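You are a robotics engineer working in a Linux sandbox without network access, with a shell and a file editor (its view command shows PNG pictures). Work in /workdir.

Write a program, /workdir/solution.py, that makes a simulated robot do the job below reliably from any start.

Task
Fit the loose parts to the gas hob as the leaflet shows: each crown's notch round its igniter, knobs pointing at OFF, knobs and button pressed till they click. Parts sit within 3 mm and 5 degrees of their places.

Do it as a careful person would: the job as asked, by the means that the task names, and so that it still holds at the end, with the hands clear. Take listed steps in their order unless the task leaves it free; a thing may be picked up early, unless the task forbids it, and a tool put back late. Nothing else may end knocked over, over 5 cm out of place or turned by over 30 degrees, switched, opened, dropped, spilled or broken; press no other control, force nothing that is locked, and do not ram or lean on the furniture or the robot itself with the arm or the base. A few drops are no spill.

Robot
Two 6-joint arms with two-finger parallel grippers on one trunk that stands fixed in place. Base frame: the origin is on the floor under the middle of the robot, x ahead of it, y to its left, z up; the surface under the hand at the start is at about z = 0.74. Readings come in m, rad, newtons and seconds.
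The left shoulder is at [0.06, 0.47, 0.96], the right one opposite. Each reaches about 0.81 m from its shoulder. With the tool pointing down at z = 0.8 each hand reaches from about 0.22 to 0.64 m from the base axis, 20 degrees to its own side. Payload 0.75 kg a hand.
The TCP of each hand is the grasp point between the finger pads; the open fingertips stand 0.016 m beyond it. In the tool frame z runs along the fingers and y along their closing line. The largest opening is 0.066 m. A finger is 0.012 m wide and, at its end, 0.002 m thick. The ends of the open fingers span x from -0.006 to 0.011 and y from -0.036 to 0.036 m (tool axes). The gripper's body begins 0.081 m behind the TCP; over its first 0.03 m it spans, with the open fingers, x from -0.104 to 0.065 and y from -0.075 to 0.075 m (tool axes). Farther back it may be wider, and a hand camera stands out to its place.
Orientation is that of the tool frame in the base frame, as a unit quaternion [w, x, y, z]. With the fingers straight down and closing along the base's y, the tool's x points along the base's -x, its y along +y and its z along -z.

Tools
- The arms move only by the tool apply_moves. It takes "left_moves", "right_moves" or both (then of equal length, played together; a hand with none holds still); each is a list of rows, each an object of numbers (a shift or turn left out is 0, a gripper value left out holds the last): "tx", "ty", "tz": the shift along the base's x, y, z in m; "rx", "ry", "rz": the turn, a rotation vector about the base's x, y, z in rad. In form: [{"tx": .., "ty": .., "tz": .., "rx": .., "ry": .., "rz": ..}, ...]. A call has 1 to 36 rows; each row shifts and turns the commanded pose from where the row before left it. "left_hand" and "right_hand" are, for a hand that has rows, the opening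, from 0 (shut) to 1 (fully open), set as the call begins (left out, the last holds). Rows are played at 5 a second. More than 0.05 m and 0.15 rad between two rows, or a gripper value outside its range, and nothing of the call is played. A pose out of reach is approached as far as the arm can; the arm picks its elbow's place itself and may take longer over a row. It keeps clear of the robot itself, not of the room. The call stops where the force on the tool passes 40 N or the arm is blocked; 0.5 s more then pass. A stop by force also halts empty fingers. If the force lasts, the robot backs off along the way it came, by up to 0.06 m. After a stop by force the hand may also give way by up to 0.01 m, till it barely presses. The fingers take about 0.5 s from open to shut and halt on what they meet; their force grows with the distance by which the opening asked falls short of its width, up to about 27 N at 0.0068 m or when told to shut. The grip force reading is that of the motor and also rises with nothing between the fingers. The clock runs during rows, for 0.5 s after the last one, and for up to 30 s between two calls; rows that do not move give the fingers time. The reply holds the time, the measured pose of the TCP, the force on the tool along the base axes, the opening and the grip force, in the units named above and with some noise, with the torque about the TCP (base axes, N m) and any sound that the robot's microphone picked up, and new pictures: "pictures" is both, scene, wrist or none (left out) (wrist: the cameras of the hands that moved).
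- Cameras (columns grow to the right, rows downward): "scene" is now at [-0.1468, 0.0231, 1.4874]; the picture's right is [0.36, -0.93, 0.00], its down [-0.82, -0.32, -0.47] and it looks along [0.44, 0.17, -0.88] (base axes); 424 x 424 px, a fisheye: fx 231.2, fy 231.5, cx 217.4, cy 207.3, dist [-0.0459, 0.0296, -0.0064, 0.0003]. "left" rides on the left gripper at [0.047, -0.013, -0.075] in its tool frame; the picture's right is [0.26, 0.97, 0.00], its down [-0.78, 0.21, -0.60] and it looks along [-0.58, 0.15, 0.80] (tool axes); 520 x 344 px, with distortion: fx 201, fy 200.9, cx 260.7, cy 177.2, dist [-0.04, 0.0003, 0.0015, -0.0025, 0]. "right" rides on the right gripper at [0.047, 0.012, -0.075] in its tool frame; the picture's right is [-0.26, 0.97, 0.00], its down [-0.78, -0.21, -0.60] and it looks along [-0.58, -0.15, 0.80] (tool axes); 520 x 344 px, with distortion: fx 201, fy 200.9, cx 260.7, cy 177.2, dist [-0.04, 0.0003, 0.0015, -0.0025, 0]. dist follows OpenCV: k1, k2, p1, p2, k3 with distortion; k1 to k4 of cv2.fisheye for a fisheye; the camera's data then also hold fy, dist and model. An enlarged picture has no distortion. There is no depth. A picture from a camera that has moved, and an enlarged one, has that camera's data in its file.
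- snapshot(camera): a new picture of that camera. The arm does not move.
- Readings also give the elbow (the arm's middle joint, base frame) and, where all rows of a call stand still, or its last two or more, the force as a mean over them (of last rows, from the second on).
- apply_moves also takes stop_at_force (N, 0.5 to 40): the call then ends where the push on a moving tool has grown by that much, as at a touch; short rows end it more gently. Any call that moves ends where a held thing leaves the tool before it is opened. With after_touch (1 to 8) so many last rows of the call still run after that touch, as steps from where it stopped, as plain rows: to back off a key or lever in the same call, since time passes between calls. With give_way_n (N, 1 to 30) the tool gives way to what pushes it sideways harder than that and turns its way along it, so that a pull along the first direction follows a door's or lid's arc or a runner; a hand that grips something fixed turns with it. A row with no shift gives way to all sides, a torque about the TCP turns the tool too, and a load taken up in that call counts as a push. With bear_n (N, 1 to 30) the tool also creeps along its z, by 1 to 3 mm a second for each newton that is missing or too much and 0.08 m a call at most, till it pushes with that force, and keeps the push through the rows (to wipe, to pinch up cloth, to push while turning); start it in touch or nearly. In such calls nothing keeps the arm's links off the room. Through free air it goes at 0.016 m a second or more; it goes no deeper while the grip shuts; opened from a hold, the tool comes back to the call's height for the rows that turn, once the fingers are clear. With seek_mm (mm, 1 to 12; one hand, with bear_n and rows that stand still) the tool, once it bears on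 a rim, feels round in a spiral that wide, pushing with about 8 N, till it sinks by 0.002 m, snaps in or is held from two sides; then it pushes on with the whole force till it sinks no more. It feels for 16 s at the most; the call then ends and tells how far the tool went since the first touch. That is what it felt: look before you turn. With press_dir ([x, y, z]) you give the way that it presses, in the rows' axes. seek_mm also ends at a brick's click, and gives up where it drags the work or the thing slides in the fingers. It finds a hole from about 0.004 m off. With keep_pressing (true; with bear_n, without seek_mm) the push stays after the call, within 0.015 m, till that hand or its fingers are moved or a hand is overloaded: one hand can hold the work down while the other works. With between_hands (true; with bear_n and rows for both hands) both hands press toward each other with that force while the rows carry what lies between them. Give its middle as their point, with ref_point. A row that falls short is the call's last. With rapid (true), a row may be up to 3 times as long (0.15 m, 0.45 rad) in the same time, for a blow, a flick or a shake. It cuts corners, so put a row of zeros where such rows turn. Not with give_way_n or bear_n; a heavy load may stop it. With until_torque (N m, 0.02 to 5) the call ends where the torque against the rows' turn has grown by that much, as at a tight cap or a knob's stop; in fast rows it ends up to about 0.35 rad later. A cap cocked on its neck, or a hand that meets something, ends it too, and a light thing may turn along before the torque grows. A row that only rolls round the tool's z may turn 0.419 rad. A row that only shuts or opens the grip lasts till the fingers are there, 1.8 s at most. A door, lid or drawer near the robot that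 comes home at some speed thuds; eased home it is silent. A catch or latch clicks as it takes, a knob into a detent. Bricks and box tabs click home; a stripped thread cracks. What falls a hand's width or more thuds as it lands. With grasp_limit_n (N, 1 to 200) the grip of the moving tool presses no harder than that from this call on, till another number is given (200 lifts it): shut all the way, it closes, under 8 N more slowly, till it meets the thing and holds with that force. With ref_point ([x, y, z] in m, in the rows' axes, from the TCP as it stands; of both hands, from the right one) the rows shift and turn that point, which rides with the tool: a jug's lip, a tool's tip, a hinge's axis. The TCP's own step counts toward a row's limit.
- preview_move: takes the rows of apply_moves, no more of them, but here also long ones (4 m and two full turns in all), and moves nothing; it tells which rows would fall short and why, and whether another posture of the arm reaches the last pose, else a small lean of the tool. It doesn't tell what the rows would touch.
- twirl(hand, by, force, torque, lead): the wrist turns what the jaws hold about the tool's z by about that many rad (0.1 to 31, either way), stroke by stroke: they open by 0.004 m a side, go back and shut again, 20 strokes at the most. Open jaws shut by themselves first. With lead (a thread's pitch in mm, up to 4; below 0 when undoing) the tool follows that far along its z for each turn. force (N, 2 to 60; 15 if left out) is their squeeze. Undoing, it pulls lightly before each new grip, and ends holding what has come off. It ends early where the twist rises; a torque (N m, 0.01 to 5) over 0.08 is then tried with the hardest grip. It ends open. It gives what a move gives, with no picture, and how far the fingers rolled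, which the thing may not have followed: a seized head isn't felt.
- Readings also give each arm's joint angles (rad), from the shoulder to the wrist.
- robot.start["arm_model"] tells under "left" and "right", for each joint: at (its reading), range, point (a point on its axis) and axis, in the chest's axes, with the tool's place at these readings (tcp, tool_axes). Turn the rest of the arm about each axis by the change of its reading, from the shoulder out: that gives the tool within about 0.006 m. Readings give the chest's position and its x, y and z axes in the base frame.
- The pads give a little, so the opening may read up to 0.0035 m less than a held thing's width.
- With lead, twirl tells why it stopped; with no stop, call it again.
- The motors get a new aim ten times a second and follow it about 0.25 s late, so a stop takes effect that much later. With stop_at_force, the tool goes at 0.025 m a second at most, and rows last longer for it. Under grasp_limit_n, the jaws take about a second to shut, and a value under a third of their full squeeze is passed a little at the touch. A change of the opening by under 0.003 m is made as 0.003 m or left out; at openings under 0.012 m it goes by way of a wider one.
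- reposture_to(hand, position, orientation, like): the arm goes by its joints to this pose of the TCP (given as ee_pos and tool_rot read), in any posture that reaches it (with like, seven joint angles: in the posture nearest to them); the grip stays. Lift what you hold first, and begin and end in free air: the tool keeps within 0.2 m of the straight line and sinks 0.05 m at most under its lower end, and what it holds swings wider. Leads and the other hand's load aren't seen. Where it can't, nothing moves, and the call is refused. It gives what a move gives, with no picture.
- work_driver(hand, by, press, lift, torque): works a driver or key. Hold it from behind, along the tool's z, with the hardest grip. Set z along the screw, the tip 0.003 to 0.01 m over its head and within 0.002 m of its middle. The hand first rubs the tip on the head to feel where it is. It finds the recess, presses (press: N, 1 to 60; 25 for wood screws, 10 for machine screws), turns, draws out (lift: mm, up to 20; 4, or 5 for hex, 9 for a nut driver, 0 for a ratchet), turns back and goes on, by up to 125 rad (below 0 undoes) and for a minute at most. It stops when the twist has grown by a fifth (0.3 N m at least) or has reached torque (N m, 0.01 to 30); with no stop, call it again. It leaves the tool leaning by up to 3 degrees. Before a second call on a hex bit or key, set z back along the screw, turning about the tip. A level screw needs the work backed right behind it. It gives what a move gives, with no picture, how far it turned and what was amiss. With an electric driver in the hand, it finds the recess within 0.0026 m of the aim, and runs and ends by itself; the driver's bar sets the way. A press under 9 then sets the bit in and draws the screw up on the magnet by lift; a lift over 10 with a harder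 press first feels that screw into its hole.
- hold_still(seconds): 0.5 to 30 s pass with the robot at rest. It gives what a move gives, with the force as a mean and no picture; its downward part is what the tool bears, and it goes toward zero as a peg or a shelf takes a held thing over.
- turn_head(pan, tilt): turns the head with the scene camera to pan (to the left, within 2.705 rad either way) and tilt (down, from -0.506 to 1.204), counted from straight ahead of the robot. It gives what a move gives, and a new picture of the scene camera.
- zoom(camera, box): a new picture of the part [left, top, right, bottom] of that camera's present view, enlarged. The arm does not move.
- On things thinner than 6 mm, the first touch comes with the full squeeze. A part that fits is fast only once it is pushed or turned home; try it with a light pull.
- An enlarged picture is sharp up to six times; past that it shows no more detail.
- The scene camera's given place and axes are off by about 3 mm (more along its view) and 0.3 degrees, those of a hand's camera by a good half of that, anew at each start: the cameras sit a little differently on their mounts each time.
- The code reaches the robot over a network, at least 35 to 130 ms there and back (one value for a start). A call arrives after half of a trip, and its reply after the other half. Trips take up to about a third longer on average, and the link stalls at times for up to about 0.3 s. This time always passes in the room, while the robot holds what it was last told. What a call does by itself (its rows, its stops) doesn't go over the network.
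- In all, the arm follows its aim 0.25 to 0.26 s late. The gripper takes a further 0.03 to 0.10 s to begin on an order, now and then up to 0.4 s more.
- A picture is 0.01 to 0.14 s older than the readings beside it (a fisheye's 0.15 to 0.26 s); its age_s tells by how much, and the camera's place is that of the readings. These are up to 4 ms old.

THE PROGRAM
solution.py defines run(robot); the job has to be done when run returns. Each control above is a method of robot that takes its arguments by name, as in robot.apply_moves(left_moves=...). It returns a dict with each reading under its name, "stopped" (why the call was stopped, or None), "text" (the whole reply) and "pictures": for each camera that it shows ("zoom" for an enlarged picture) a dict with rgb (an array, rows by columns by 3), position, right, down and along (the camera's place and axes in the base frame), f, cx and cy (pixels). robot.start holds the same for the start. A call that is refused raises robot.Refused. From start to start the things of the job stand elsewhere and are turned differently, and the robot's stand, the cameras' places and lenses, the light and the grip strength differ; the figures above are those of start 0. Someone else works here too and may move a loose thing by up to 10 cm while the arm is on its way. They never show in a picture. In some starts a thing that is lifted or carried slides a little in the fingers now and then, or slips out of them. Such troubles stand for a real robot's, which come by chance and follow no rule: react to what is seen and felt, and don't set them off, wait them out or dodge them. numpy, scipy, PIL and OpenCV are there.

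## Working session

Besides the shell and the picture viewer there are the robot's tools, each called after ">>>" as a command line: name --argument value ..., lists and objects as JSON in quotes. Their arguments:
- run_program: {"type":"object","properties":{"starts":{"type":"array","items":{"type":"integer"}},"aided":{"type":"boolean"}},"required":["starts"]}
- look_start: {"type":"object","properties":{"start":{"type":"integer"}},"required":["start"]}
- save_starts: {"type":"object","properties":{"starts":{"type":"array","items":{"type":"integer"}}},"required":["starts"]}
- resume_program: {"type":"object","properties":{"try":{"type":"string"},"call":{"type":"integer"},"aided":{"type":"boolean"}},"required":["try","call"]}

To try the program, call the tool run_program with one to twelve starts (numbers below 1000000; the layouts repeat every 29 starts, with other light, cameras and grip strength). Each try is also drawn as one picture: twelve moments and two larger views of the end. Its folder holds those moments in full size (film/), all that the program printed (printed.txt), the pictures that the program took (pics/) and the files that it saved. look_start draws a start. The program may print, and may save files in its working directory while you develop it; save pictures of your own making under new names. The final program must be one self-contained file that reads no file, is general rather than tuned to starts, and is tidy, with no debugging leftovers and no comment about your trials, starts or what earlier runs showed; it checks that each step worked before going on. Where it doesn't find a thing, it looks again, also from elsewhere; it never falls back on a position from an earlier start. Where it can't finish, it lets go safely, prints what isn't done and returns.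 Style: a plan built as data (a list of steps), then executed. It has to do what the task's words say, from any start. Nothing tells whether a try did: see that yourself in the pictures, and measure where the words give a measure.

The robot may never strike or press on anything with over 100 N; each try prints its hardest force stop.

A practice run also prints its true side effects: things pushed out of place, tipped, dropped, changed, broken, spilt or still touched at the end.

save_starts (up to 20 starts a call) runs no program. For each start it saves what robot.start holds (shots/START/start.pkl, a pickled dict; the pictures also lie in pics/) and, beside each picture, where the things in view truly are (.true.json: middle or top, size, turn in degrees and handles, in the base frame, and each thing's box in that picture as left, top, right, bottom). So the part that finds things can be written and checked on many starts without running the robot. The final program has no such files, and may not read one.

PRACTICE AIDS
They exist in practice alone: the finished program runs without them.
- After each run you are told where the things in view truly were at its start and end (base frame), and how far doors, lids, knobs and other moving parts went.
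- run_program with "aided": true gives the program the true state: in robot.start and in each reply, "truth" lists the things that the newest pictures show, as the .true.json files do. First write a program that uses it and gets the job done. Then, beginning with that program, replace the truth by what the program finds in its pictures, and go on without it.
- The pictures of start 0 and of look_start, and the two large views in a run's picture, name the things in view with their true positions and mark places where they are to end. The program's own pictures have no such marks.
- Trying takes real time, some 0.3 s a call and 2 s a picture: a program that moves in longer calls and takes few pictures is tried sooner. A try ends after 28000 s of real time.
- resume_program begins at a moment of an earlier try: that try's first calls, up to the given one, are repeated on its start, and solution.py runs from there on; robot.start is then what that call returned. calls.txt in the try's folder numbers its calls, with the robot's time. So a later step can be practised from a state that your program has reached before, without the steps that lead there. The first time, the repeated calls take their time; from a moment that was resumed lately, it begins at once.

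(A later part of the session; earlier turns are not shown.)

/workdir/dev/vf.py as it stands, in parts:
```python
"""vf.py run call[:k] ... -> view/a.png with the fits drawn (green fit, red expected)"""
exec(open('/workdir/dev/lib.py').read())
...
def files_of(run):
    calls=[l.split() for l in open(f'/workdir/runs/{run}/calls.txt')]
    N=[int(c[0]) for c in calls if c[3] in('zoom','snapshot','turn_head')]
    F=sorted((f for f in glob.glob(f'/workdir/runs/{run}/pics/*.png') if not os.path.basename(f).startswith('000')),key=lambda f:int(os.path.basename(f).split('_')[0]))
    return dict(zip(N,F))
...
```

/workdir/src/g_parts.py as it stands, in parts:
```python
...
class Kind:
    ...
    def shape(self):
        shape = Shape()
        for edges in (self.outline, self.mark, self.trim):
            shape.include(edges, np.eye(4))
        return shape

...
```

View /workdir/runs/023_start67/film.png

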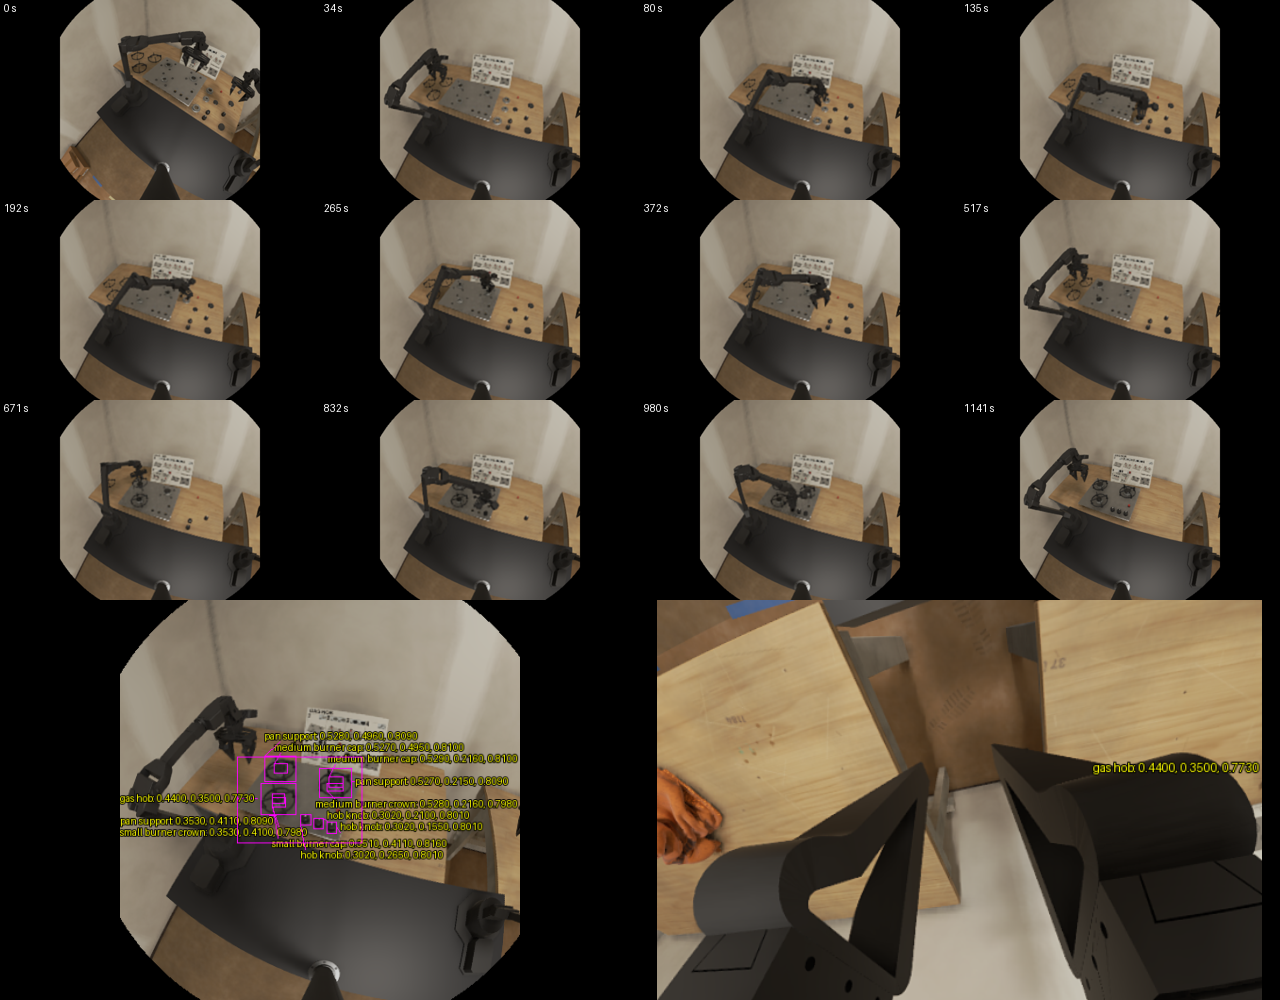

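View /workdir/runs/023_start65/film.png

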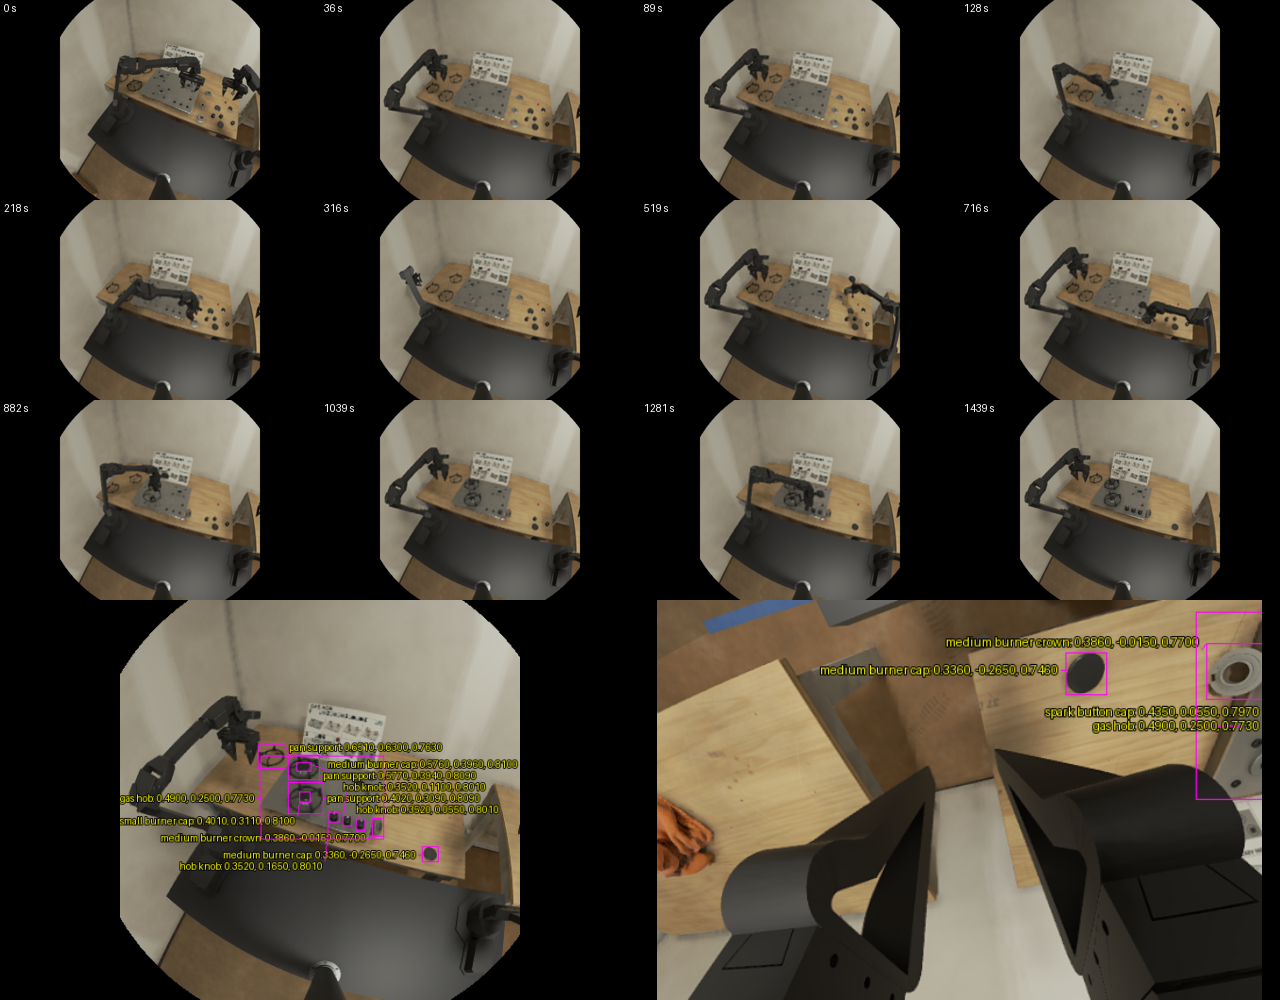

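```bash
cd /workdir && ls runs/023_start67 runs/023_start67/film; ls runs/023_start67/pics | wc -l; head -5 runs/023_start67/calls.txt; cat dev/hook.py
```

```text
runs/023_start67:
calls.txt
film
film.png
pics
printed.txt
solution.py

runs/023_start67/film:
00_0s.png
01_34s.png
02_80s.png
03_135s.png
04_192s.png
05_265s.png
06_372s.png
07_517s.png
08_671s.png
09_832s.png
10_980s.png
11_1141s.png
552
1 4.0 s apply_moves
2 8.2 s apply_moves
3 9.5 s turn_head
4 9.9 s zoom
5 10.6 s zoom

# ---- debug hooks (never part of the final program)
import pickle, time, functools, traceback
np.set_printoptions(precision=4, suppress=True, linewidth=200)
_log = open('log.txt', 'w'); _st = dict(n=0, calls=0, pic=0, t0=time.time(), job=None, depth=0, truth=[], thob=None)
def LOG(*a): print('%4d' % _st['calls'], ' ' * _st['depth'], *a, file=_log, flush=True)
def md(g): return '[' + ' '.join('%.1f' % v for v in np.asarray(g) * [1e3, 1e3, 1e3, 57.3, 57.3, 57.3][:len(g)]) + ']'
def _dump(p):
    d = {k: v for k, v in p.__dict__.items() if k not in ('rgb', '_blurred', 'hidden')}; d['hidden'] = np.packbits(p.hidden); return d
def _wrap(owner, name, after=None, before=None):
    f = getattr(owner, name) if not isinstance(owner, dict) else owner.get(name)
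    if f is None: return
    def g(*a, **k):
        pre = before(*a, **k) if before else None
        _st['depth'] += 1
        try: r = f(*a, **k)
        except Trouble:
            _st['insettle'] = _st['inpart'] = _st['inspot'] = False; raise
        finally: _st['depth'] -= 1
        if after: after(r, pre, *a, **k)
        return r
    if isinstance(owner, dict): owner[name] = g
    else: setattr(owner, name, g)
def _note_truth(r):
    t = r.get('truth')
    if t is None: return
    if isinstance(t, dict): t = t.get('things', [x for v in t.values() if isinstance(v, list) for x in v])
    _st['truth'] = t
    for x in t:
        if x['name'] == 'gas hob' and _st['thob'] is None: _st['thob'] = np.array(x['centre'])
def _call(r, pre, self, name, **k):
    _st['calls'] += 1
    if _st['calls'] > _st.get('limit', 1500): raise RuntimeError('call limit')
    if r.get('stopped'): LOG('STOPPED', name, r['stopped'])
    for line in r.get('text', '').split('\n'):
        if any(w in line.lower() for w in ('heard', 'short')): LOG('TEXT', line[:220])
    if name in ('zoom', 'snapshot', 'turn_head'): _note_truth(r)
_wrap(Link, 'call', _call)
_TN = {'small crown': ('small burner crown', -90), 'medium crown': ('medium burner crown', -90), 'small cap': ('small burner cap', 0), 'medium cap': ('medium burner cap', 0), 'pan support': ('pan support', 45), 'knob': ('hob knob', 90), 'spark button': ('spark button cap', 0)}
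def _vs(job, part):
    """believed middle (hob frame, z absolute) and its error against the truth"""
    rel = inverse(job.room.hob) @ part.place; mid = carry(rel, part.kind.height / 2 * UP); mid[2] += job.room.hob[2, 3]
    s = 'at %s yaw %.1f tilt %.1f' % (md(mid), heading(rel) / DEG, lean(rel) / DEG)
    name, off = _TN[part.kind.proper.name]; s = type(part.kind).__name__ + ' ' + s if part.kind.proper is not part.kind else s
    T = [t for t in _st['truth'] if t['name'] == name]
    if not T or _st['thob'] is None: return s
    P = [np.array(t['centre']) - _st['thob'] * [1, 1, 0] for t in T]; k = np.argmin(norm(np.array(P) - mid)); t = T[k]
    dy = wrap(heading(rel) - (t['yaw'] + off) * DEG, part.kind.period) / DEG if part.kind.period else 0
    return s + ' TRUE %s yaw %.0f tilt %.0f ERR %s %.1f' % (md(P[k]), wrap((t['yaw'] + off) * DEG) / DEG, t['tilt'], md(mid - P[k]), dy)
def _pic(r, pre, self, camera, box=None):
    r.number = _st['calls']; r.name = camera if box is None else 'zoom'
_wrap(Link, 'picture', _pic)
_fits = open('fits.pkl', 'wb')
def _sname(shape):
    if shape is HOB_SHAPE: return 'hob'
    for k in KINDS + KNOB.toppled + BUTTON.toppled:
        if shape is k.shape or shape is k.outline: return k.name + ('' if k.proper is k else ' ' + type(k).__name__)
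    return 'other'
def _rec(pics, shape, fit, e, c, note=''):
    if not hasattr(pics[0], 'number'): return
    pickle.dump(dict(pics=[_dump(p) for p in pics], shape=_sname(shape), rows=shape.rows if _sname(shape) == 'other' else None, solids=shape.solids, place=fit.place, e=e, c=c, matched=fit.matched, count=fit.count, note=note, call=_st['calls'], truth=_st['truth']), _fits); _fits.flush()
    R = np.kron(np.eye(2), pics[0].camera[:3, :3])
    LOG('fit', pics[0].number, _sname(shape), 'm%.2f n%.0f' % (fit.matched, fit.count), md(R @ gap(e, fit.place)), note)
def _fs(r, pre, pics, shape, e, c, *a, **k):
    if not _st.get('inpart'): _rec(pics, shape, r, e, c)
_wrap(globals(), 'fit_shape', _fs)
_wrap(globals(), 'fit_under_cap', lambda r, pre, pic, kind, *a: _rec([pic], kind.shape, r, r.place, np.eye(6), 'capped'))
_wrap(Kind, 'turn_by_mark', lambda r, *a: _st.update(mark=r[1]))
def _fp0(*a, **k): _st['inpart'] = True; _st['mark'] = 0
def _fp(r, pre, kind, pic, e, c, *a, **k):
    _st['inpart'] = False
    if not _st.get('inspot') or kind.looks_right(pic, *r): _rec([pic], kind.shape, r[0], e, c, 'mark %.2f' % _st['mark'] + ' spot' * bool(_st.get('inspot')))
_wrap(Kind, 'fit', _fp, _fp0); _wrap(OnSide, 'fit', _fp, _fp0)
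_wrap(globals(), 'spot', lambda *a, **k: _st.update(inspot=False), lambda *a, **k: _st.update(inspot=True))
def _mv(r, pre, self, tool, *a, **k):
    LOG('settle' if isinstance(r, bool) else 'line', r if isinstance(r, bool) else '', md(gap(tool, self.tool)), 'F', self.wrench[:3].round(0), 'n', _st['calls'] - pre) if (isinstance(r, bool) or not _st.get('insettle')) else None
    if isinstance(r, bool): _st['insettle'] = False
def _se0(*a, **k): _st['insettle'] = True; return _st['calls']
_wrap(Arm, 'settle', _mv, _se0); _wrap(Arm, 'line', _mv, lambda *a, **k: _st['calls'])
_wrap(Arm, 'grip', lambda r, pre, self, o, **k: LOG('grip %.1f -> %.1f' % (o * 1e3, self.opening * 1e3), md(gap(pre, self.tool))), lambda self, *a, **k: self.tool)
_wrap(Arm, 'push', lambda r, pre, self, p, f: LOG('push', f, md(gap(pre, self.tool)), self.wrench[:3].round(0)), lambda self, *a, **k: self.tool)
_wrap(Arm, 'feel_for_hole', lambda r, pre, self, *a: LOG('SEEK', md(gap(pre, self.tool)), self.wrench[:3].round(0)), lambda self, *a, **k: self.tool)
def _rel(job, p): return md(np.r_[(inverse(job.room.hob) @ p)[:3, 3], turn_of(p[:3, :3])])
_wrap(Job, 'cross', lambda r, pre, self, arm, goal, *a, **k: LOG('cross', arm.name, goal[:3, 3].round(3), 'miss', md(gap(goal, arm.tool))))
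def _leg(self, leg, *a):
    t = leg.part.place @ leg.grasp
    LOG('LEG', leg.arm.name, leg.part.kind.name, 'from', _rel(self, leg.part.place), 'to', _rel(self, leg.goal), 'final' if leg.final else 'relay', 'cost %.1f tilt %.0f' % (leg.cost, np.arccos(min(1, -t[2, 2])) / DEG), 'q', leg.arm.joints_for(t)[0].round(2))
_wrap(Job, 'approach', None, _leg)
_wrap(Job, 'do', lambda r, pre, self, step: LOG('END', step.name, step in self.done, '%.0fs' % (time.time() - _st['t0'])), lambda self, step: LOG('STEP', step.name))
def _prep(r, pre, self):
    LOG('HOB', self.room.hob[:3, 3], '%.2f' % (heading(self.room.hob) / DEG), _st['thob'], 'leaflet', _rel(self, self.room.leaflet), [(a.errors[:9].round(3), round(a.mount_matched, 2)) for a in self.arms])
    for p in self.room.parts: LOG('part', p.kind.name, _rel(self, p.place), p.turn_known)
_wrap(Job, 'survey', _prep, lambda self: _note_truth(self.link.robot.start))
def _in0(*a, **k): _st['insettle'] = True
def _steer(r, pre, self, point, target, **k):
    _st['insettle'] = False
    LOG('steer', md(carry(self.tool, point) - target), 'dz %.1f' % (1e3 * (target[2] - pre)), 'F', self.wrench[:3].round(0))
_wrap(Arm, 'steer', _steer, lambda self, point, *a, **k: (_in0(), carry(self.tool, point)[2])[1])
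_wrap(Job, 'measure', lambda r, pre, self, arm, part, *a, **k: LOG('MEASURE', part.kind.name, r, part.turn_known, _vs(self, part)))
_wrap(Job, 'measure_held', lambda r, pre, self: LOG('HELD', self.held.part.kind.name, 'slid', md(gap(pre, self.held.grip)), _vs(self, self.held.part)), lambda self: self.held.grip)
_wrap(Job, 'insert', lambda r, pre, self, step, goal: LOG('INSERTED', step.name, r, md(gap(goal, self.held.part.place))))
_wrap(Job, 'remedy', lambda r, pre, self, step, part: LOG('CHECK', step.name, ('ok' if not r else 'press' if r == self.press_home else 'REMEDY'), md(np.r_[step.offset(self.room, part)[0], step.offset(self.room, part)[1:]]), _vs(self, part).partition('TRUE')[2]))
for _n in ('twist', 'press_home', 'put_aside', 'find', 'uncover'): _wrap(Job, _n, None, lambda *a, _n=_n, **k: LOG('ACT', _n))
_wrap(Job, 'adopt', lambda r, pre, self, s, **k: LOG('ADOPT', len(s), 'sightings ->', [(p.kind.name, _rel(self, p.place)) for p in self.room.parts if p not in pre] if not k else len(self.room.parts)), lambda self, *a, **k: list(self.room.parts))
_Tr = Trouble.__init__
def _tr(self, *a): _Tr(self, *a); LOG('TROUBLE', *a)
Trouble.__init__ = _tr
_run = run
def run(robot):
    try: _run(robot)
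    except Exception: LOG('CRASH', traceback.format_exc()); raise
    LOG('FINISHED %.0fs' % (time.time() - _st['t0']), 'clock', robot.hold_still(seconds=0.5)['clock'])
```

```bash
cd /workdir && ls runs/023_start67/pics | grep png | tr '\n' ' ' | fold -w 250; cat > dev/sheet.py <<'E'
import sys, glob, cv2, numpy as np, os
run, a, b = sys.argv[1], int(sys.argv[2]), int(sys.argv[3])
size = int(sys.argv[4]) if len(sys.argv) > 4 else 200
fs = [f for f in sorted(glob.glob(f'runs/{run}/pics/*.png')) if a <= int(os.path.basename(f).split('_')[0]) <= b]
tiles = []
for f in fs:
    im = cv2.imread(f); s = size / max(im.shape[:2]); im = cv2.resize(im, None, fx=s, fy=s, interpolation=cv2.INTER_AREA)
    t = np.zeros((size, size, 3), np.uint8); t[:im.shape[0], :im.shape[1]] = im
    cv2.putText(t, os.path.basename(f)[:-4], (2, 12), 0, 0.4, (0, 255, 255), 1); tiles.append(t)
n = 1400 // size
while len(tiles) % n: tiles.append(np.zeros((size, size, 3), np.uint8))
cv2.imwrite('view/a.png', np.vstack([np.hstack(tiles[i:i + n]) for i in range(0, len(tiles), n)]))
print(len(fs))
E
```

```text
000_left.png 000_right.png 000_scene.png 004_scene.png 005_zoom.png 006_zoom.png 007_zoom.png 009_zoom.png 010_zoom.png 011_zoom.png 013_zoom.png 014_zoom.png 016_zoom.png 017_zoom.png 018_zoom.png 020_zoom.png 021_zoom.png 023_zoom.png 024_zoom.png 
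025_zoom.png 028_right.png 030_right.png 033_right.png 037_left.png 040_left.png 042_left.png 045_zoom.png 048_zoom.png 053_zoom.png 065_zoom.png 066_left.png 069_zoom.png 070_left.png 081_zoom.png 082_left.png 088_zoom.png 089_left.png 091_zoom.png 
094_zoom.png 096_zoom.png 105_zoom.png 106_left.png 110_zoom.png 111_left.png 117_zoom.png 118_left.png 124_zoom.png 125_left.png 128_zoom.png 132_zoom.png 134_zoom.png 137_zoom.png 140_zoom.png 152_zoom.png 164_zoom.png 166_zoom.png 169_zoom.png 171
_zoom.png 184_zoom.png 185_left.png 187_zoom.png 188_left.png 194_zoom.png 195_left.png 201_zoom.png 202_left.png 204_zoom.png 205_left.png 209_zoom.png 214_zoom.png 223_zoom.png 237_zoom.png 241_zoom.png 251_left.png 253_left.png 255_left.png 258_zo
om.png 259_zoom.png 260_zoom.png 261_zoom.png 262_zoom.png 263_zoom.png 264_zoom.png 265_zoom.png 266_zoom.png 267_zoom.png 268_zoom.png 269_zoom.png 270_zoom.png 271_zoom.png 272_zoom.png 273_zoom.png 274_zoom.png 275_zoom.png 276_zoom.png 279_zoom.
png 281_zoom.png 283_zoom.png 285_zoom.png 296_zoom.png 297_left.png 300_zoom.png 301_left.png 308_zoom.png 309_left.png 315_zoom.png 316_left.png 318_zoom.png 319_left.png 321_zoom.png 322_left.png 325_zoom.png 328_zoom.png 341_zoom.png 352_zoom.png
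 356_zoom.png 364_zoom.png 365_left.png 368_zoom.png 369_left.png 377_zoom.png 378_left.png 383_zoom.png 384_left.png 386_zoom.png 387_left.png 389_zoom.png 390_left.png 394_zoom.png 397_zoom.png 408_right.png 410_zoom.png 414_zoom.png 419_zoom.png 4
27_zoom.png 428_left.png 432_zoom.png 433_left.png 441_zoom.png 442_left.png 447_zoom.png 448_left.png 450_zoom.png 451_left.png 453_zoom.png 455_zoom.png 458_zoom.png 467_zoom.png 468_left.png 472_zoom.png 473_left.png 481_zoom.png 482_left.png 488_
zoom.png 489_left.png 491_zoom.png 493_zoom.png 497_zoom.png 510_zoom.png 511_left.png 515_zoom.png 516_left.png 521_zoom.png 522_left.png 527_zoom.png 528_left.png 530_zoom.png 532_zoom.png 535_zoom.png 545_zoom.png 546_left.png 549_zoom.png 550_lef
t.png 557_zoom.png 558_left.png 563_zoom.png 564_left.png 566_zoom.png 569_zoom.png 572_zoom.png 582_zoom.png 583_left.png 586_zoom.png 587_left.png 597_zoom.png 598_left.png 603_zoom.png 604_left.png 607_zoom.png 608_left.png 610_zoom.png 611_left.p
ng 621_zoom.png 622_left.png 624_zoom.png 626_zoom.png 629_zoom.png 638_zoom.png 639_left.png 641_zoom.png 642_left.png 650_zoom.png 651_left.png 656_zoom.png 657_left.png 659_zoom.png 660_left.png 662_zoom.png 663_left.png 676_zoom.png 677_left.png 
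680_zoom.png 682_zoom.png 684_zoom.png 693_zoom.png 707_zoom.png 710_zoom.png 717_zoom.png 718_left.png 722_zoom.png 723_left.png 729_zoom.png 730_left.png 735_zoom.png 736_left.png 738_zoom.png 739_left.png 742_zoom.png 743_left.png 755_zoom.png 756
_left.png 759_zoom.png 765_zoom.png 775_zoom.png 787_zoom.png 791_zoom.png 798_zoom.png 799_left.png 801_zoom.png 802_left.png 811_zoom.png 812_left.png 817_zoom.png 818_left.png 820_zoom.png 821_left.png 823_zoom.png 824_left.png 834_zoom.png 835_le
ft.png 838_zoom.png 839_left.png 841_zoom.png 842_left.png 844_zoom.png 845_left.png 847_zoom.png 848_left.png 850_zoom.png 851_left.png 853_zoom.png 854_left.png 856_zoom.png 857_left.png 859_zoom.png 860_left.png 862_zoom.png 863_left.png 865_zoom.
png 866_left.png 868_zoom.png 869_left.png 871_zoom.png 872_left.png 874_zoom.png 875_left.png 
```

```bash
cd /workdir && python3 dev/sheet.py 023_start67 237 325 200
```

```text
41
```

View /workdir/view/a.png

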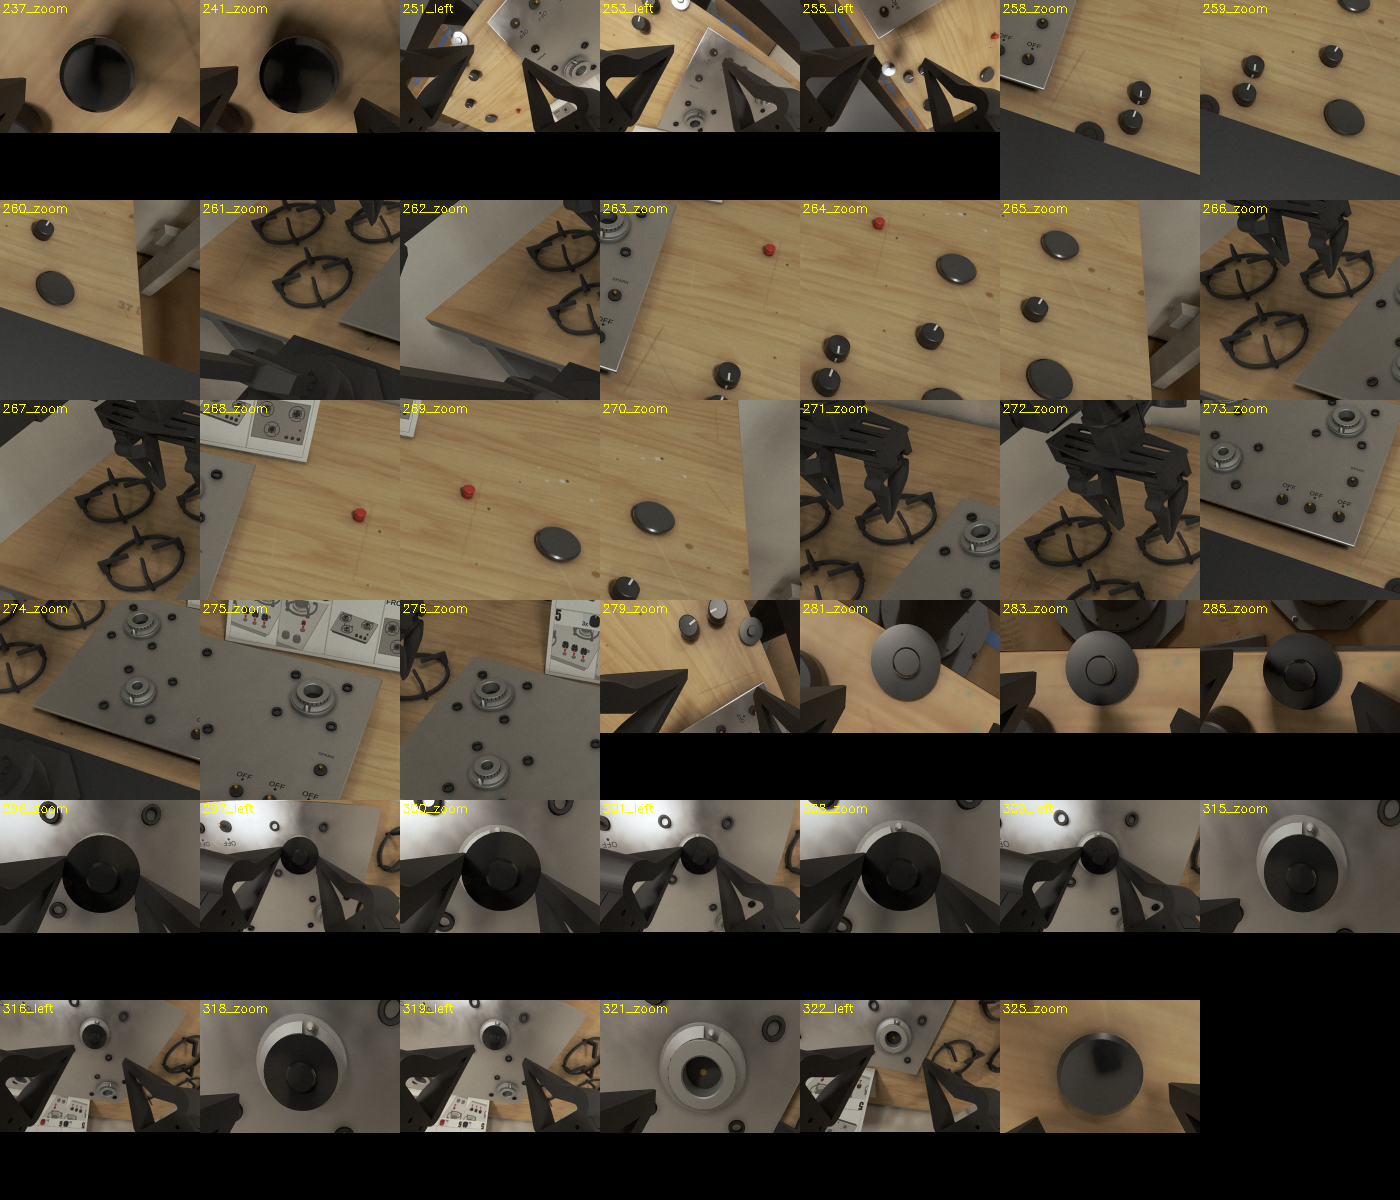

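```bash
cd /workdir && cat src/d_gripper.py src/h_arm.py
```

```text
# ---------------------------------------------------------------- gripper

WIDEST = 0.066
DOWN = np.diag([-1.0, 1.0, -1.0])
PAD = mm(3.5, 0, 8)       # the point between the finger pads that is put on a part's hold
TIP = mm(3.8, 0, 15.4)    # the middle of the shut fingers' end
TILTS = np.array([-30, -20, -10, 0, 8, 16, 24, 32, 40, 47]) * DEG
# Corners of one finger in the tool frame, with y counted from its tip's inner face.
TIP_FRONT = np.array([8.6, -0.1, 15.4]) * MM
TIP_BACK = np.array([-1.0, -0.1, 15.4]) * MM
TIP_OUTER = np.array([8.6, 2.3, 15.4]) * MM
SPINE = np.array([14.5, 15.0, -14.0]) * MM
HEEL = np.array([-18.6, 4.7, -34.0]) * MM
FINGER_BLOCKS = [
    np.array([TIP_FRONT, TIP_BACK, TIP_OUTER, [-0.001, 0.0023, 0.0154], [0.021, 0.005, -0.044],
              [0.021, 0.028, -0.044], [-0.027, 0.0055, -0.054], [-0.027, 0.028, -0.054]]),
    np.array([[x, y, z] for x, z in [(20, -37), (28, -42), (31, -50), (28, -58), (-27, -54), (-27, -62)]
              for y in (5.5, 29)]) * MM,
    np.array([[x, y, z] for x in (-22, 22) for y in (3, 31) for z in (-56, -74)]) * MM,
]


def tool_rotation(yaw, tilt=0.0):
    """Fingers down, leaning by tilt toward the direction yaw and closing across it."""
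    return about_z(yaw) @ about_y(-tilt) @ DOWN


def on_finger(points, side, opening):
    return (np.asarray(points) + [0, opening / 2, 0]) * [1, side, 1]


def finger_shape(opening):
    shape = Shape()
    for side in (1, -1):
        front, back, outer, spine, heel = on_finger(
            [TIP_FRONT, TIP_BACK, TIP_OUTER, SPINE, HEEL], side, opening)
        shape.line(0.9 * front + 0.1 * back, 0.1 * front + 0.9 * back, [0, -side, 1], DARK, step=MM)
        shape.line(0.95 * outer + 0.05 * spine, spine, [1, 0, 1], DARK, step=1.5 * MM)
        shape.line(0.97 * back + 0.03 * heel, heel, [0, -side, 0], DARK, step=2 * MM)
    return shape


def finger_blocks(opening):
    return [on_finger(block, side, opening) for side in (1, -1) for block in FINGER_BLOCKS]


def hand_points(opening):
    """Points that outline the hand in the tool frame, and the grade of clearance that each needs."""
    finger = []
    for z in (15.4, 11, 6, 0, -7, -15, -24, -34, -45, -57, -68):
        back = 15.4 - z
        across = (-32, 32) if z < -40 else (-2 - 0.37 * back, 9 + 0.22 * back)
        finger.append(box(across, (0, min(2.3 + 0.43 * back, 30)), (z, z), 4)[::4])
    fingers = [on_finger(np.vstack(finger), side, opening) for side in (1, -1)]
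    body = [box((-22, 22), (-75, 0), (-70, -95), 4), box((-22, 22), (0, 75), (-70, -95), 4),
            box((35, 66), (-25, 25), (-69, -91), 4), box((-115, -40), (-24, 24), (-88, -135), 4),
            box((-38, 38), (-38, 38), (-95, -230), 4)]
    points = np.vstack(fingers + body)
    return points, np.digitize(-points[:, 2], mm(5, 40))


# ------------------------------------------------------------------- arms

ROW_KEYS = ("tx", "ty", "tz", "rx", "ry", "rz")
# What the readings may miss: each joint's zero, the arm's place, and a rest that changes with posture.
LASTING_ERRORS = np.r_[np.array([1.2, 0.5, 0.7, 3.5, 3.0, 3.5]) * DEG, mm(10, 10, 10)]
PASSING_ERRORS = np.r_[mm(0.7, 0.7, 0.7), np.full(3, 0.3 * DEG)]
READING_GRAIN = 0.4 * MM
STIFFNESS = np.array([43.0, 265.0, 227.0, 10.0, 37.0, 10.0])      # of the joints, in N m per rad


class Link:
    """The robot, with its newest readings and the sounds that have not been attended to."""

    def __init__(self, robot):
        self.robot = robot
        self.readings = robot.start
        self.sounds = []

    def call(self, name, **arguments):
        try:
            reply = getattr(self.robot, name)(**arguments)
        except self.robot.Refused as refusal:
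            raise Trouble(f"{name} was refused: {refusal}") from refusal
        if "left_ee_pos" in reply:
            self.readings = reply
        self.sounds += re.findall("snap|pop", str(reply.get("heard")))
        return reply

    def picture(self, camera, box=None):
        if box is None:
            return Picture(self.call("snapshot", camera=camera)["pictures"][camera])
        return Picture(self.call("zoom", camera=camera, box=box)["pictures"]["zoom"])


class Arm:
    """An arm that is moved by true poses; its camera teaches it the errors of its readings."""

    def __init__(self, link, name):
        self.link, self.name = link, name
        start = link.robot.start
        self.kinematics = Kinematics(start["arm_model"][name], np.array(start["chest position"]))
        self.home = pose([0.27, self.kinematics.shoulder[1], 1.08], DOWN)
        self.errors = np.zeros(15)
        self.covariance = np.diag(np.square(np.r_[LASTING_ERRORS, PASSING_ERRORS]))
        self.slack = np.zeros(6)
        self.seen_from = self.reading
        self.lens = Picture(start["pictures"][name])
        self.told_mount = inverse(self.reading) @ self.lens.camera
        self.mount, self.mount_matched = self.told_mount, 0.5
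        self.fit_mount(self.lens)

    @property
    def reading(self):
        w, x, y, z = self.link.readings[f"{self.name}_tool_rot"]
        return pose(self.link.readings[f"{self.name}_ee_pos"], Rotation.from_quat([x, y, z, w]).as_matrix())

    @property
    def joints(self):
        return self.kinematics.solve(self.reading)[0]

    @property
    def opening(self):
        return self.link.readings[f"{self.name}_grip_width"]

    @property
    def wrench(self):
        return np.r_[self.link.readings[f"{self.name}_ft_force"], self.link.readings[f"{self.name}_ft_torque"]]

    @property
    def tool(self):
        return self._true(self.reading, self.errors)[0]

    def _true(self, reading, errors):
        """The true pose that goes with a reading, and how it depends on the errors."""
        tool, jacobian = self.kinematics.forward(self.kinematics.solve(reading)[0] + errors[:6])
        return nudged(shifted(tool, errors[6:9]), errors[9:]), np.c_[jacobian, np.eye(6)[:, :3], np.eye(6)]

    def joints_for(self, tools):
        """The joint readings at these true poses, and the reach that is left there."""
        tools = np.array(tools)
        tools[..., :3, 3] -= self.errors[6:9] + self.errors[9:12]
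        tools[..., :3, :3] = turn(-self.errors[12:]) @ tools[..., :3, :3]
        joints, reach = self.kinematics.solve(tools)
        return joints - self.errors[:6], reach

    def inward(self, tools):
        """The level direction from these poses toward the shoulder."""
        return unit((self.kinematics.shoulder - tools[..., :3, 3]) * [1, 1, 0])

    # Seeing

    def fit_mount(self, picture):
        """Finds where the camera sits on the hand by how the fingers show in its picture."""
        fit = fit_shape([picture], finger_shape(self.opening), inverse(self.told_mount),
                        spread(2.5 * MM, 0.25 * DEG), keep=12)
        if fit.matched > self.mount_matched:
            self.mount, self.mount_matched = inverse(fit.place), fit.matched

    def look(self, points=None):
        """A picture, enlarged on the points if there are any, whose camera stands where it is believed to be."""
        self.lens.camera = self.tool @ self.mount
        picture = self.link.picture(self.name, None if points is None else self.lens.frame(points, 6))
        picture.reading = picture.camera @ inverse(self.told_mount)
        moved = gap(self.seen_from, picture.reading)
        kept = np.r_[np.ones(9), np.full(6, np.exp(-0.02 - norm(moved[:3]) / 0.2 - norm(moved[3:])))]
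        self.errors *= kept
        self.covariance *= np.outer(kept, kept)
        self.covariance[9:, 9:] += np.diag((1 - kept[9:] ** 2) * PASSING_ERRORS ** 2)
        self.covariance[9:12, 9:12] += np.eye(3) * READING_GRAIN ** 2 * (norm(moved[:3]) > 0.2 * MM)
        self.seen_from = picture.reading
        picture.camera = self._true(picture.reading, self.errors)[0] @ self.mount
        picture.cover(finger_blocks(self.opening), inverse(self.mount))
        return picture

    def _view(self, reading, errors, place):
        """A place of the room in the camera's frame, and how that depends on the errors."""
        tool, jacobian = self._true(reading, errors)
        camera = tool @ self.mount
        axes = both_axes(camera[:3, :3].T)
        return inverse(camera) @ place, -axes @ lever(place[:3, 3] - tool[:3, 3]) @ jacobian, axes

    def expect(self, picture, place, doubt):
        """Where a thing should stand in the camera's frame, and the covariance of that."""
        expected, jacobian, axes = self._view(picture.reading, self.errors, place)
        return expected, jacobian @ self.covariance @ jacobian.T + axes @ doubt @ axes.T

    def learn(self, pictures, place, doubt, fit):
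        """Corrects the errors by a fit that began from expect(); gives the thing's place in the room."""
        reading, errors = pictures[0].reading, self.errors
        for _ in range(3):
            expected, jacobian, axes = self._view(reading, errors, place)
            total = jacobian @ self.covariance @ jacobian.T + axes @ doubt @ axes.T
            gain = self.covariance @ jacobian.T @ np.linalg.inv(total)
            errors = self.errors + gain @ (gap(expected, fit.place) + jacobian @ (errors - self.errors))
        self.errors = errors
        self.covariance = self.covariance - gain @ (total - fit.covariance) @ gain.T
        camera = self._true(reading, errors)[0] @ self.mount
        for picture in pictures:
            picture.camera = camera
        return camera @ fit.place

    # Moving

    def _play(self, path, rest=0, opening=None, **options):
        """Plays a path of poses as read, which begins at the present one."""
        rows = []
        for start, end in zip(path, path[1:]):
            twist = gap(start, end)
            count = int(max(norm(twist[:3]) / 0.04, norm(twist[3:]) / 0.14)) + 1
            rows += [dict(zip(ROW_KEYS, map(float, twist / count)))] * count
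        rows += [{"tx": 0.0}] * rest
        if opening is not None:
            options[f"{self.name}_hand"] = float(np.clip(opening / WIDEST, 0, 1))
        for first in range(0, len(rows), 36):
            reply = self.link.call("apply_moves", **{f"{self.name}_moves": rows[first:first + 36]}, **options)
            if reply["stopped"]:
                self.slack = np.zeros(6)
                if "left the tool" in reply["stopped"]:
                    raise Trouble("the part slipped out of the fingers")
                break
        return reply

    def _band(self):
        """How far each joint's command can change before friction lets the joint follow."""
        wrist = carry(self.reading, [0, 0, -self.kinematics.hand]) - self.kinematics.shoulder
        return np.array([0.003, 0.026 * norm(wrist[:2]), 0.004, 0.001, 0.001, 0.001])

    def follow(self, tools, pressing=False, **options):
        """Moves through these true poses, taking up the slack of the joints' friction.

        A pressing move adds to the push that the last one has left; any other begins by easing it.
        """
        before, band = self.joints, self._band()
        goals = self.joints_for(tools)[0]
        slack, last, aims = self.slack if pressing else np.clip(self.slack, -band, band), before, [before + self.slack]
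        for k, goal in enumerate(goals):
            way = np.sign(goal - last)
            slack = np.where(np.abs(goal - last) > 0.0015, way * np.maximum(way * slack, band), slack)
            aims += [last + slack] * (k == 0) + [goal + slack]
            last = goal
        reply = self._play([self.kinematics.forward(aim)[0] for aim in aims], **options)
        moved = self.joints - before
        self.slack = slack + last - self.joints
        if not pressing:
            self.slack = np.where((np.abs(moved) > 0.0025) & (len(goals) == 1),
                                  np.sign(moved) * band, np.clip(self.slack, -band, band))
        if reply["stopped"]:
            self.slack = np.zeros(6)
        return reply

    def line(self, tool, step=0.03, **options):
        """Moves straight to a true pose."""
        start = self.tool
        twist = gap(start, tool)
        count = int(max(norm(twist[:3]) / step, norm(twist[3:]) / 0.12)) + 1
        return self.follow([nudged(start, twist * (k + 1) / count) for k in range(count)], **options)

    def settle(self, tool, aside=0.7 * MM, upright=1.5 * MM, tries=6):
        """Repeats a move till the hand is there; tells whether it is."""
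        for attempt in range(tries + 1):
            miss = gap(self.tool, tool)
            if norm(miss[:2]) < aside and abs(miss[2]) < upright and norm(miss[3:]) < 10 * aside:
                return True
            if attempt < tries:
                self.line(tool)
        return False

    def steer(self, point, target, **options):
        """Brings a point of the tool to a near target: up or down by the arm, aside by the wrist, which sticks less."""
        tool = self.tool
        wrist = carry(tool, [0, 0, -self.kinematics.hand])
        swing = turn(np.cross(UP, target - carry(tool, point)) / (carry(tool, point) - wrist)[2])
        tool = pose(wrist - swing @ wrist, swing) @ tool
        return self.line(shifted(tool, target - carry(tool, point)), step=6 * MM, **options)

    def trim(self, point, target, aside, tries=4):
        """Steers a point of the tool till it is right above or below the target."""
        for _ in range(tries):
            present = carry(self.tool, point)
            if norm((target - present)[:2]) < aside:
                return
            self.steer(point, np.r_[target[:2], present[2]])

    def lower(self, point, target):
        """Takes a point of the tool down to a target by short steps, till it sticks; gives the height that is left."""
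        left, stalls = carry(self.tool, point)[2] - target[2], 0
        for _ in range(12):
            before = left
            self.steer(point, target + max(before - 3.5 * MM, -1.5 * MM) * UP, pressing=True)
            left = carry(self.tool, point)[2] - target[2]
            stalls = stalls + 1 + (self.wrench[2] > 7) if before - left < 0.8 * MM else 0
            if left < 1.2 * MM or stalls >= 2:
                break
        return left

    def _lead(self, point, force):
        """How far the joints' commands lie beyond them while a point of the tool presses down with this force."""
        tool, jacobian = self.kinematics.forward(self.joints + self.errors[:6])
        wound = -force * (lever(tool[:3, :3] @ point) @ jacobian)[2] / STIFFNESS
        return wound + np.sign(wound) * np.minimum(self._band(), 3 * np.abs(wound))

    def feel_for_hole(self, point):
        self._play([self.reading], rest=3, bear_n=3, seek_mm=3, press_dir=[0, 0, -1])
        self.slack = self._lead(point, 3)

    def push(self, point, force):
        """Presses a point of the tool straight down with about this force; the next move eases it again."""
        before, wound = self.joints, self._lead(point, force)
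        felt = -self.wrench @ self.kinematics.forward(before)[1] / STIFFNESS
        aims = before + self.slack + np.linspace(0, wound - felt, 5)
        reply = self._play([self.kinematics.forward(aim)[0] for aim in aims], rest=3)
        self.slack = np.zeros(6) if reply["stopped"] else aims[-1] - self.joints
        return reply

    def arc(self, goal, bow):
        """True poses from here to the goal, with the wrist swinging round the shoulder, drawn in on the way by bow."""
        ends = []
        for tool in (self.tool, goal):
            wrist = carry(tool, [0, 0, -self.kinematics.hand]) - self.kinematics.shoulder
            waist, yaw = np.arctan2(wrist[1], wrist[0]), heading(tool[:3, :3] @ DOWN)
            swing = turn_of(about_z(-yaw) @ tool[:3, :3] @ DOWN)
            ends.append(np.r_[norm(wrist[:2]), waist, tool[2, 3], wrap(yaw - waist), swing])
        change = ends[1] - ends[0]
        travel = norm(change[:3] * [1, max(ends[0][0], ends[1][0]), 1]) + 0.2 * norm(change[4:])
        count = int(max(travel / 0.032, (abs(change[1] + change[3]) + norm(change[4:])) / 0.12)) + 1
        tools = []
        for share in np.linspace(0, 1, count + 1):
            radius, waist, height, yaw, *swing = ends[0] + share * change
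            rotation = about_z(waist + yaw) @ turn(swing) @ DOWN
            position = (self.kinematics.shoulder + about_z(waist)[:, 0] * (radius - bow * np.sin(np.pi * share))
                        + rotation[:, 2] * self.kinematics.hand)
            tools.append(pose([*position[:2], height], rotation))
        return np.array(tools)

    def untangle(self):
        """Takes a wrist that has turned over on the way back to its usual posture, high over the table."""
        if np.abs(np.array(self.link.readings[f"{self.name}_joint angles"])[TURNING] - self.joints).max() > 1:
            self._play([self.reading, shifted(self.reading, mm(0, 0, 100))])
            self.link.call("reposture_to", hand=self.name, position=self.home[:3, 3].tolist(),
                           orientation=[0, 0, 1, 0], like=[0, -0.5, 0, 2, 0, 1.65, 0])
            self.slack = np.zeros(6)

    def grip(self, opening):
        return self._play([self.reading], rest=3, opening=opening)
```

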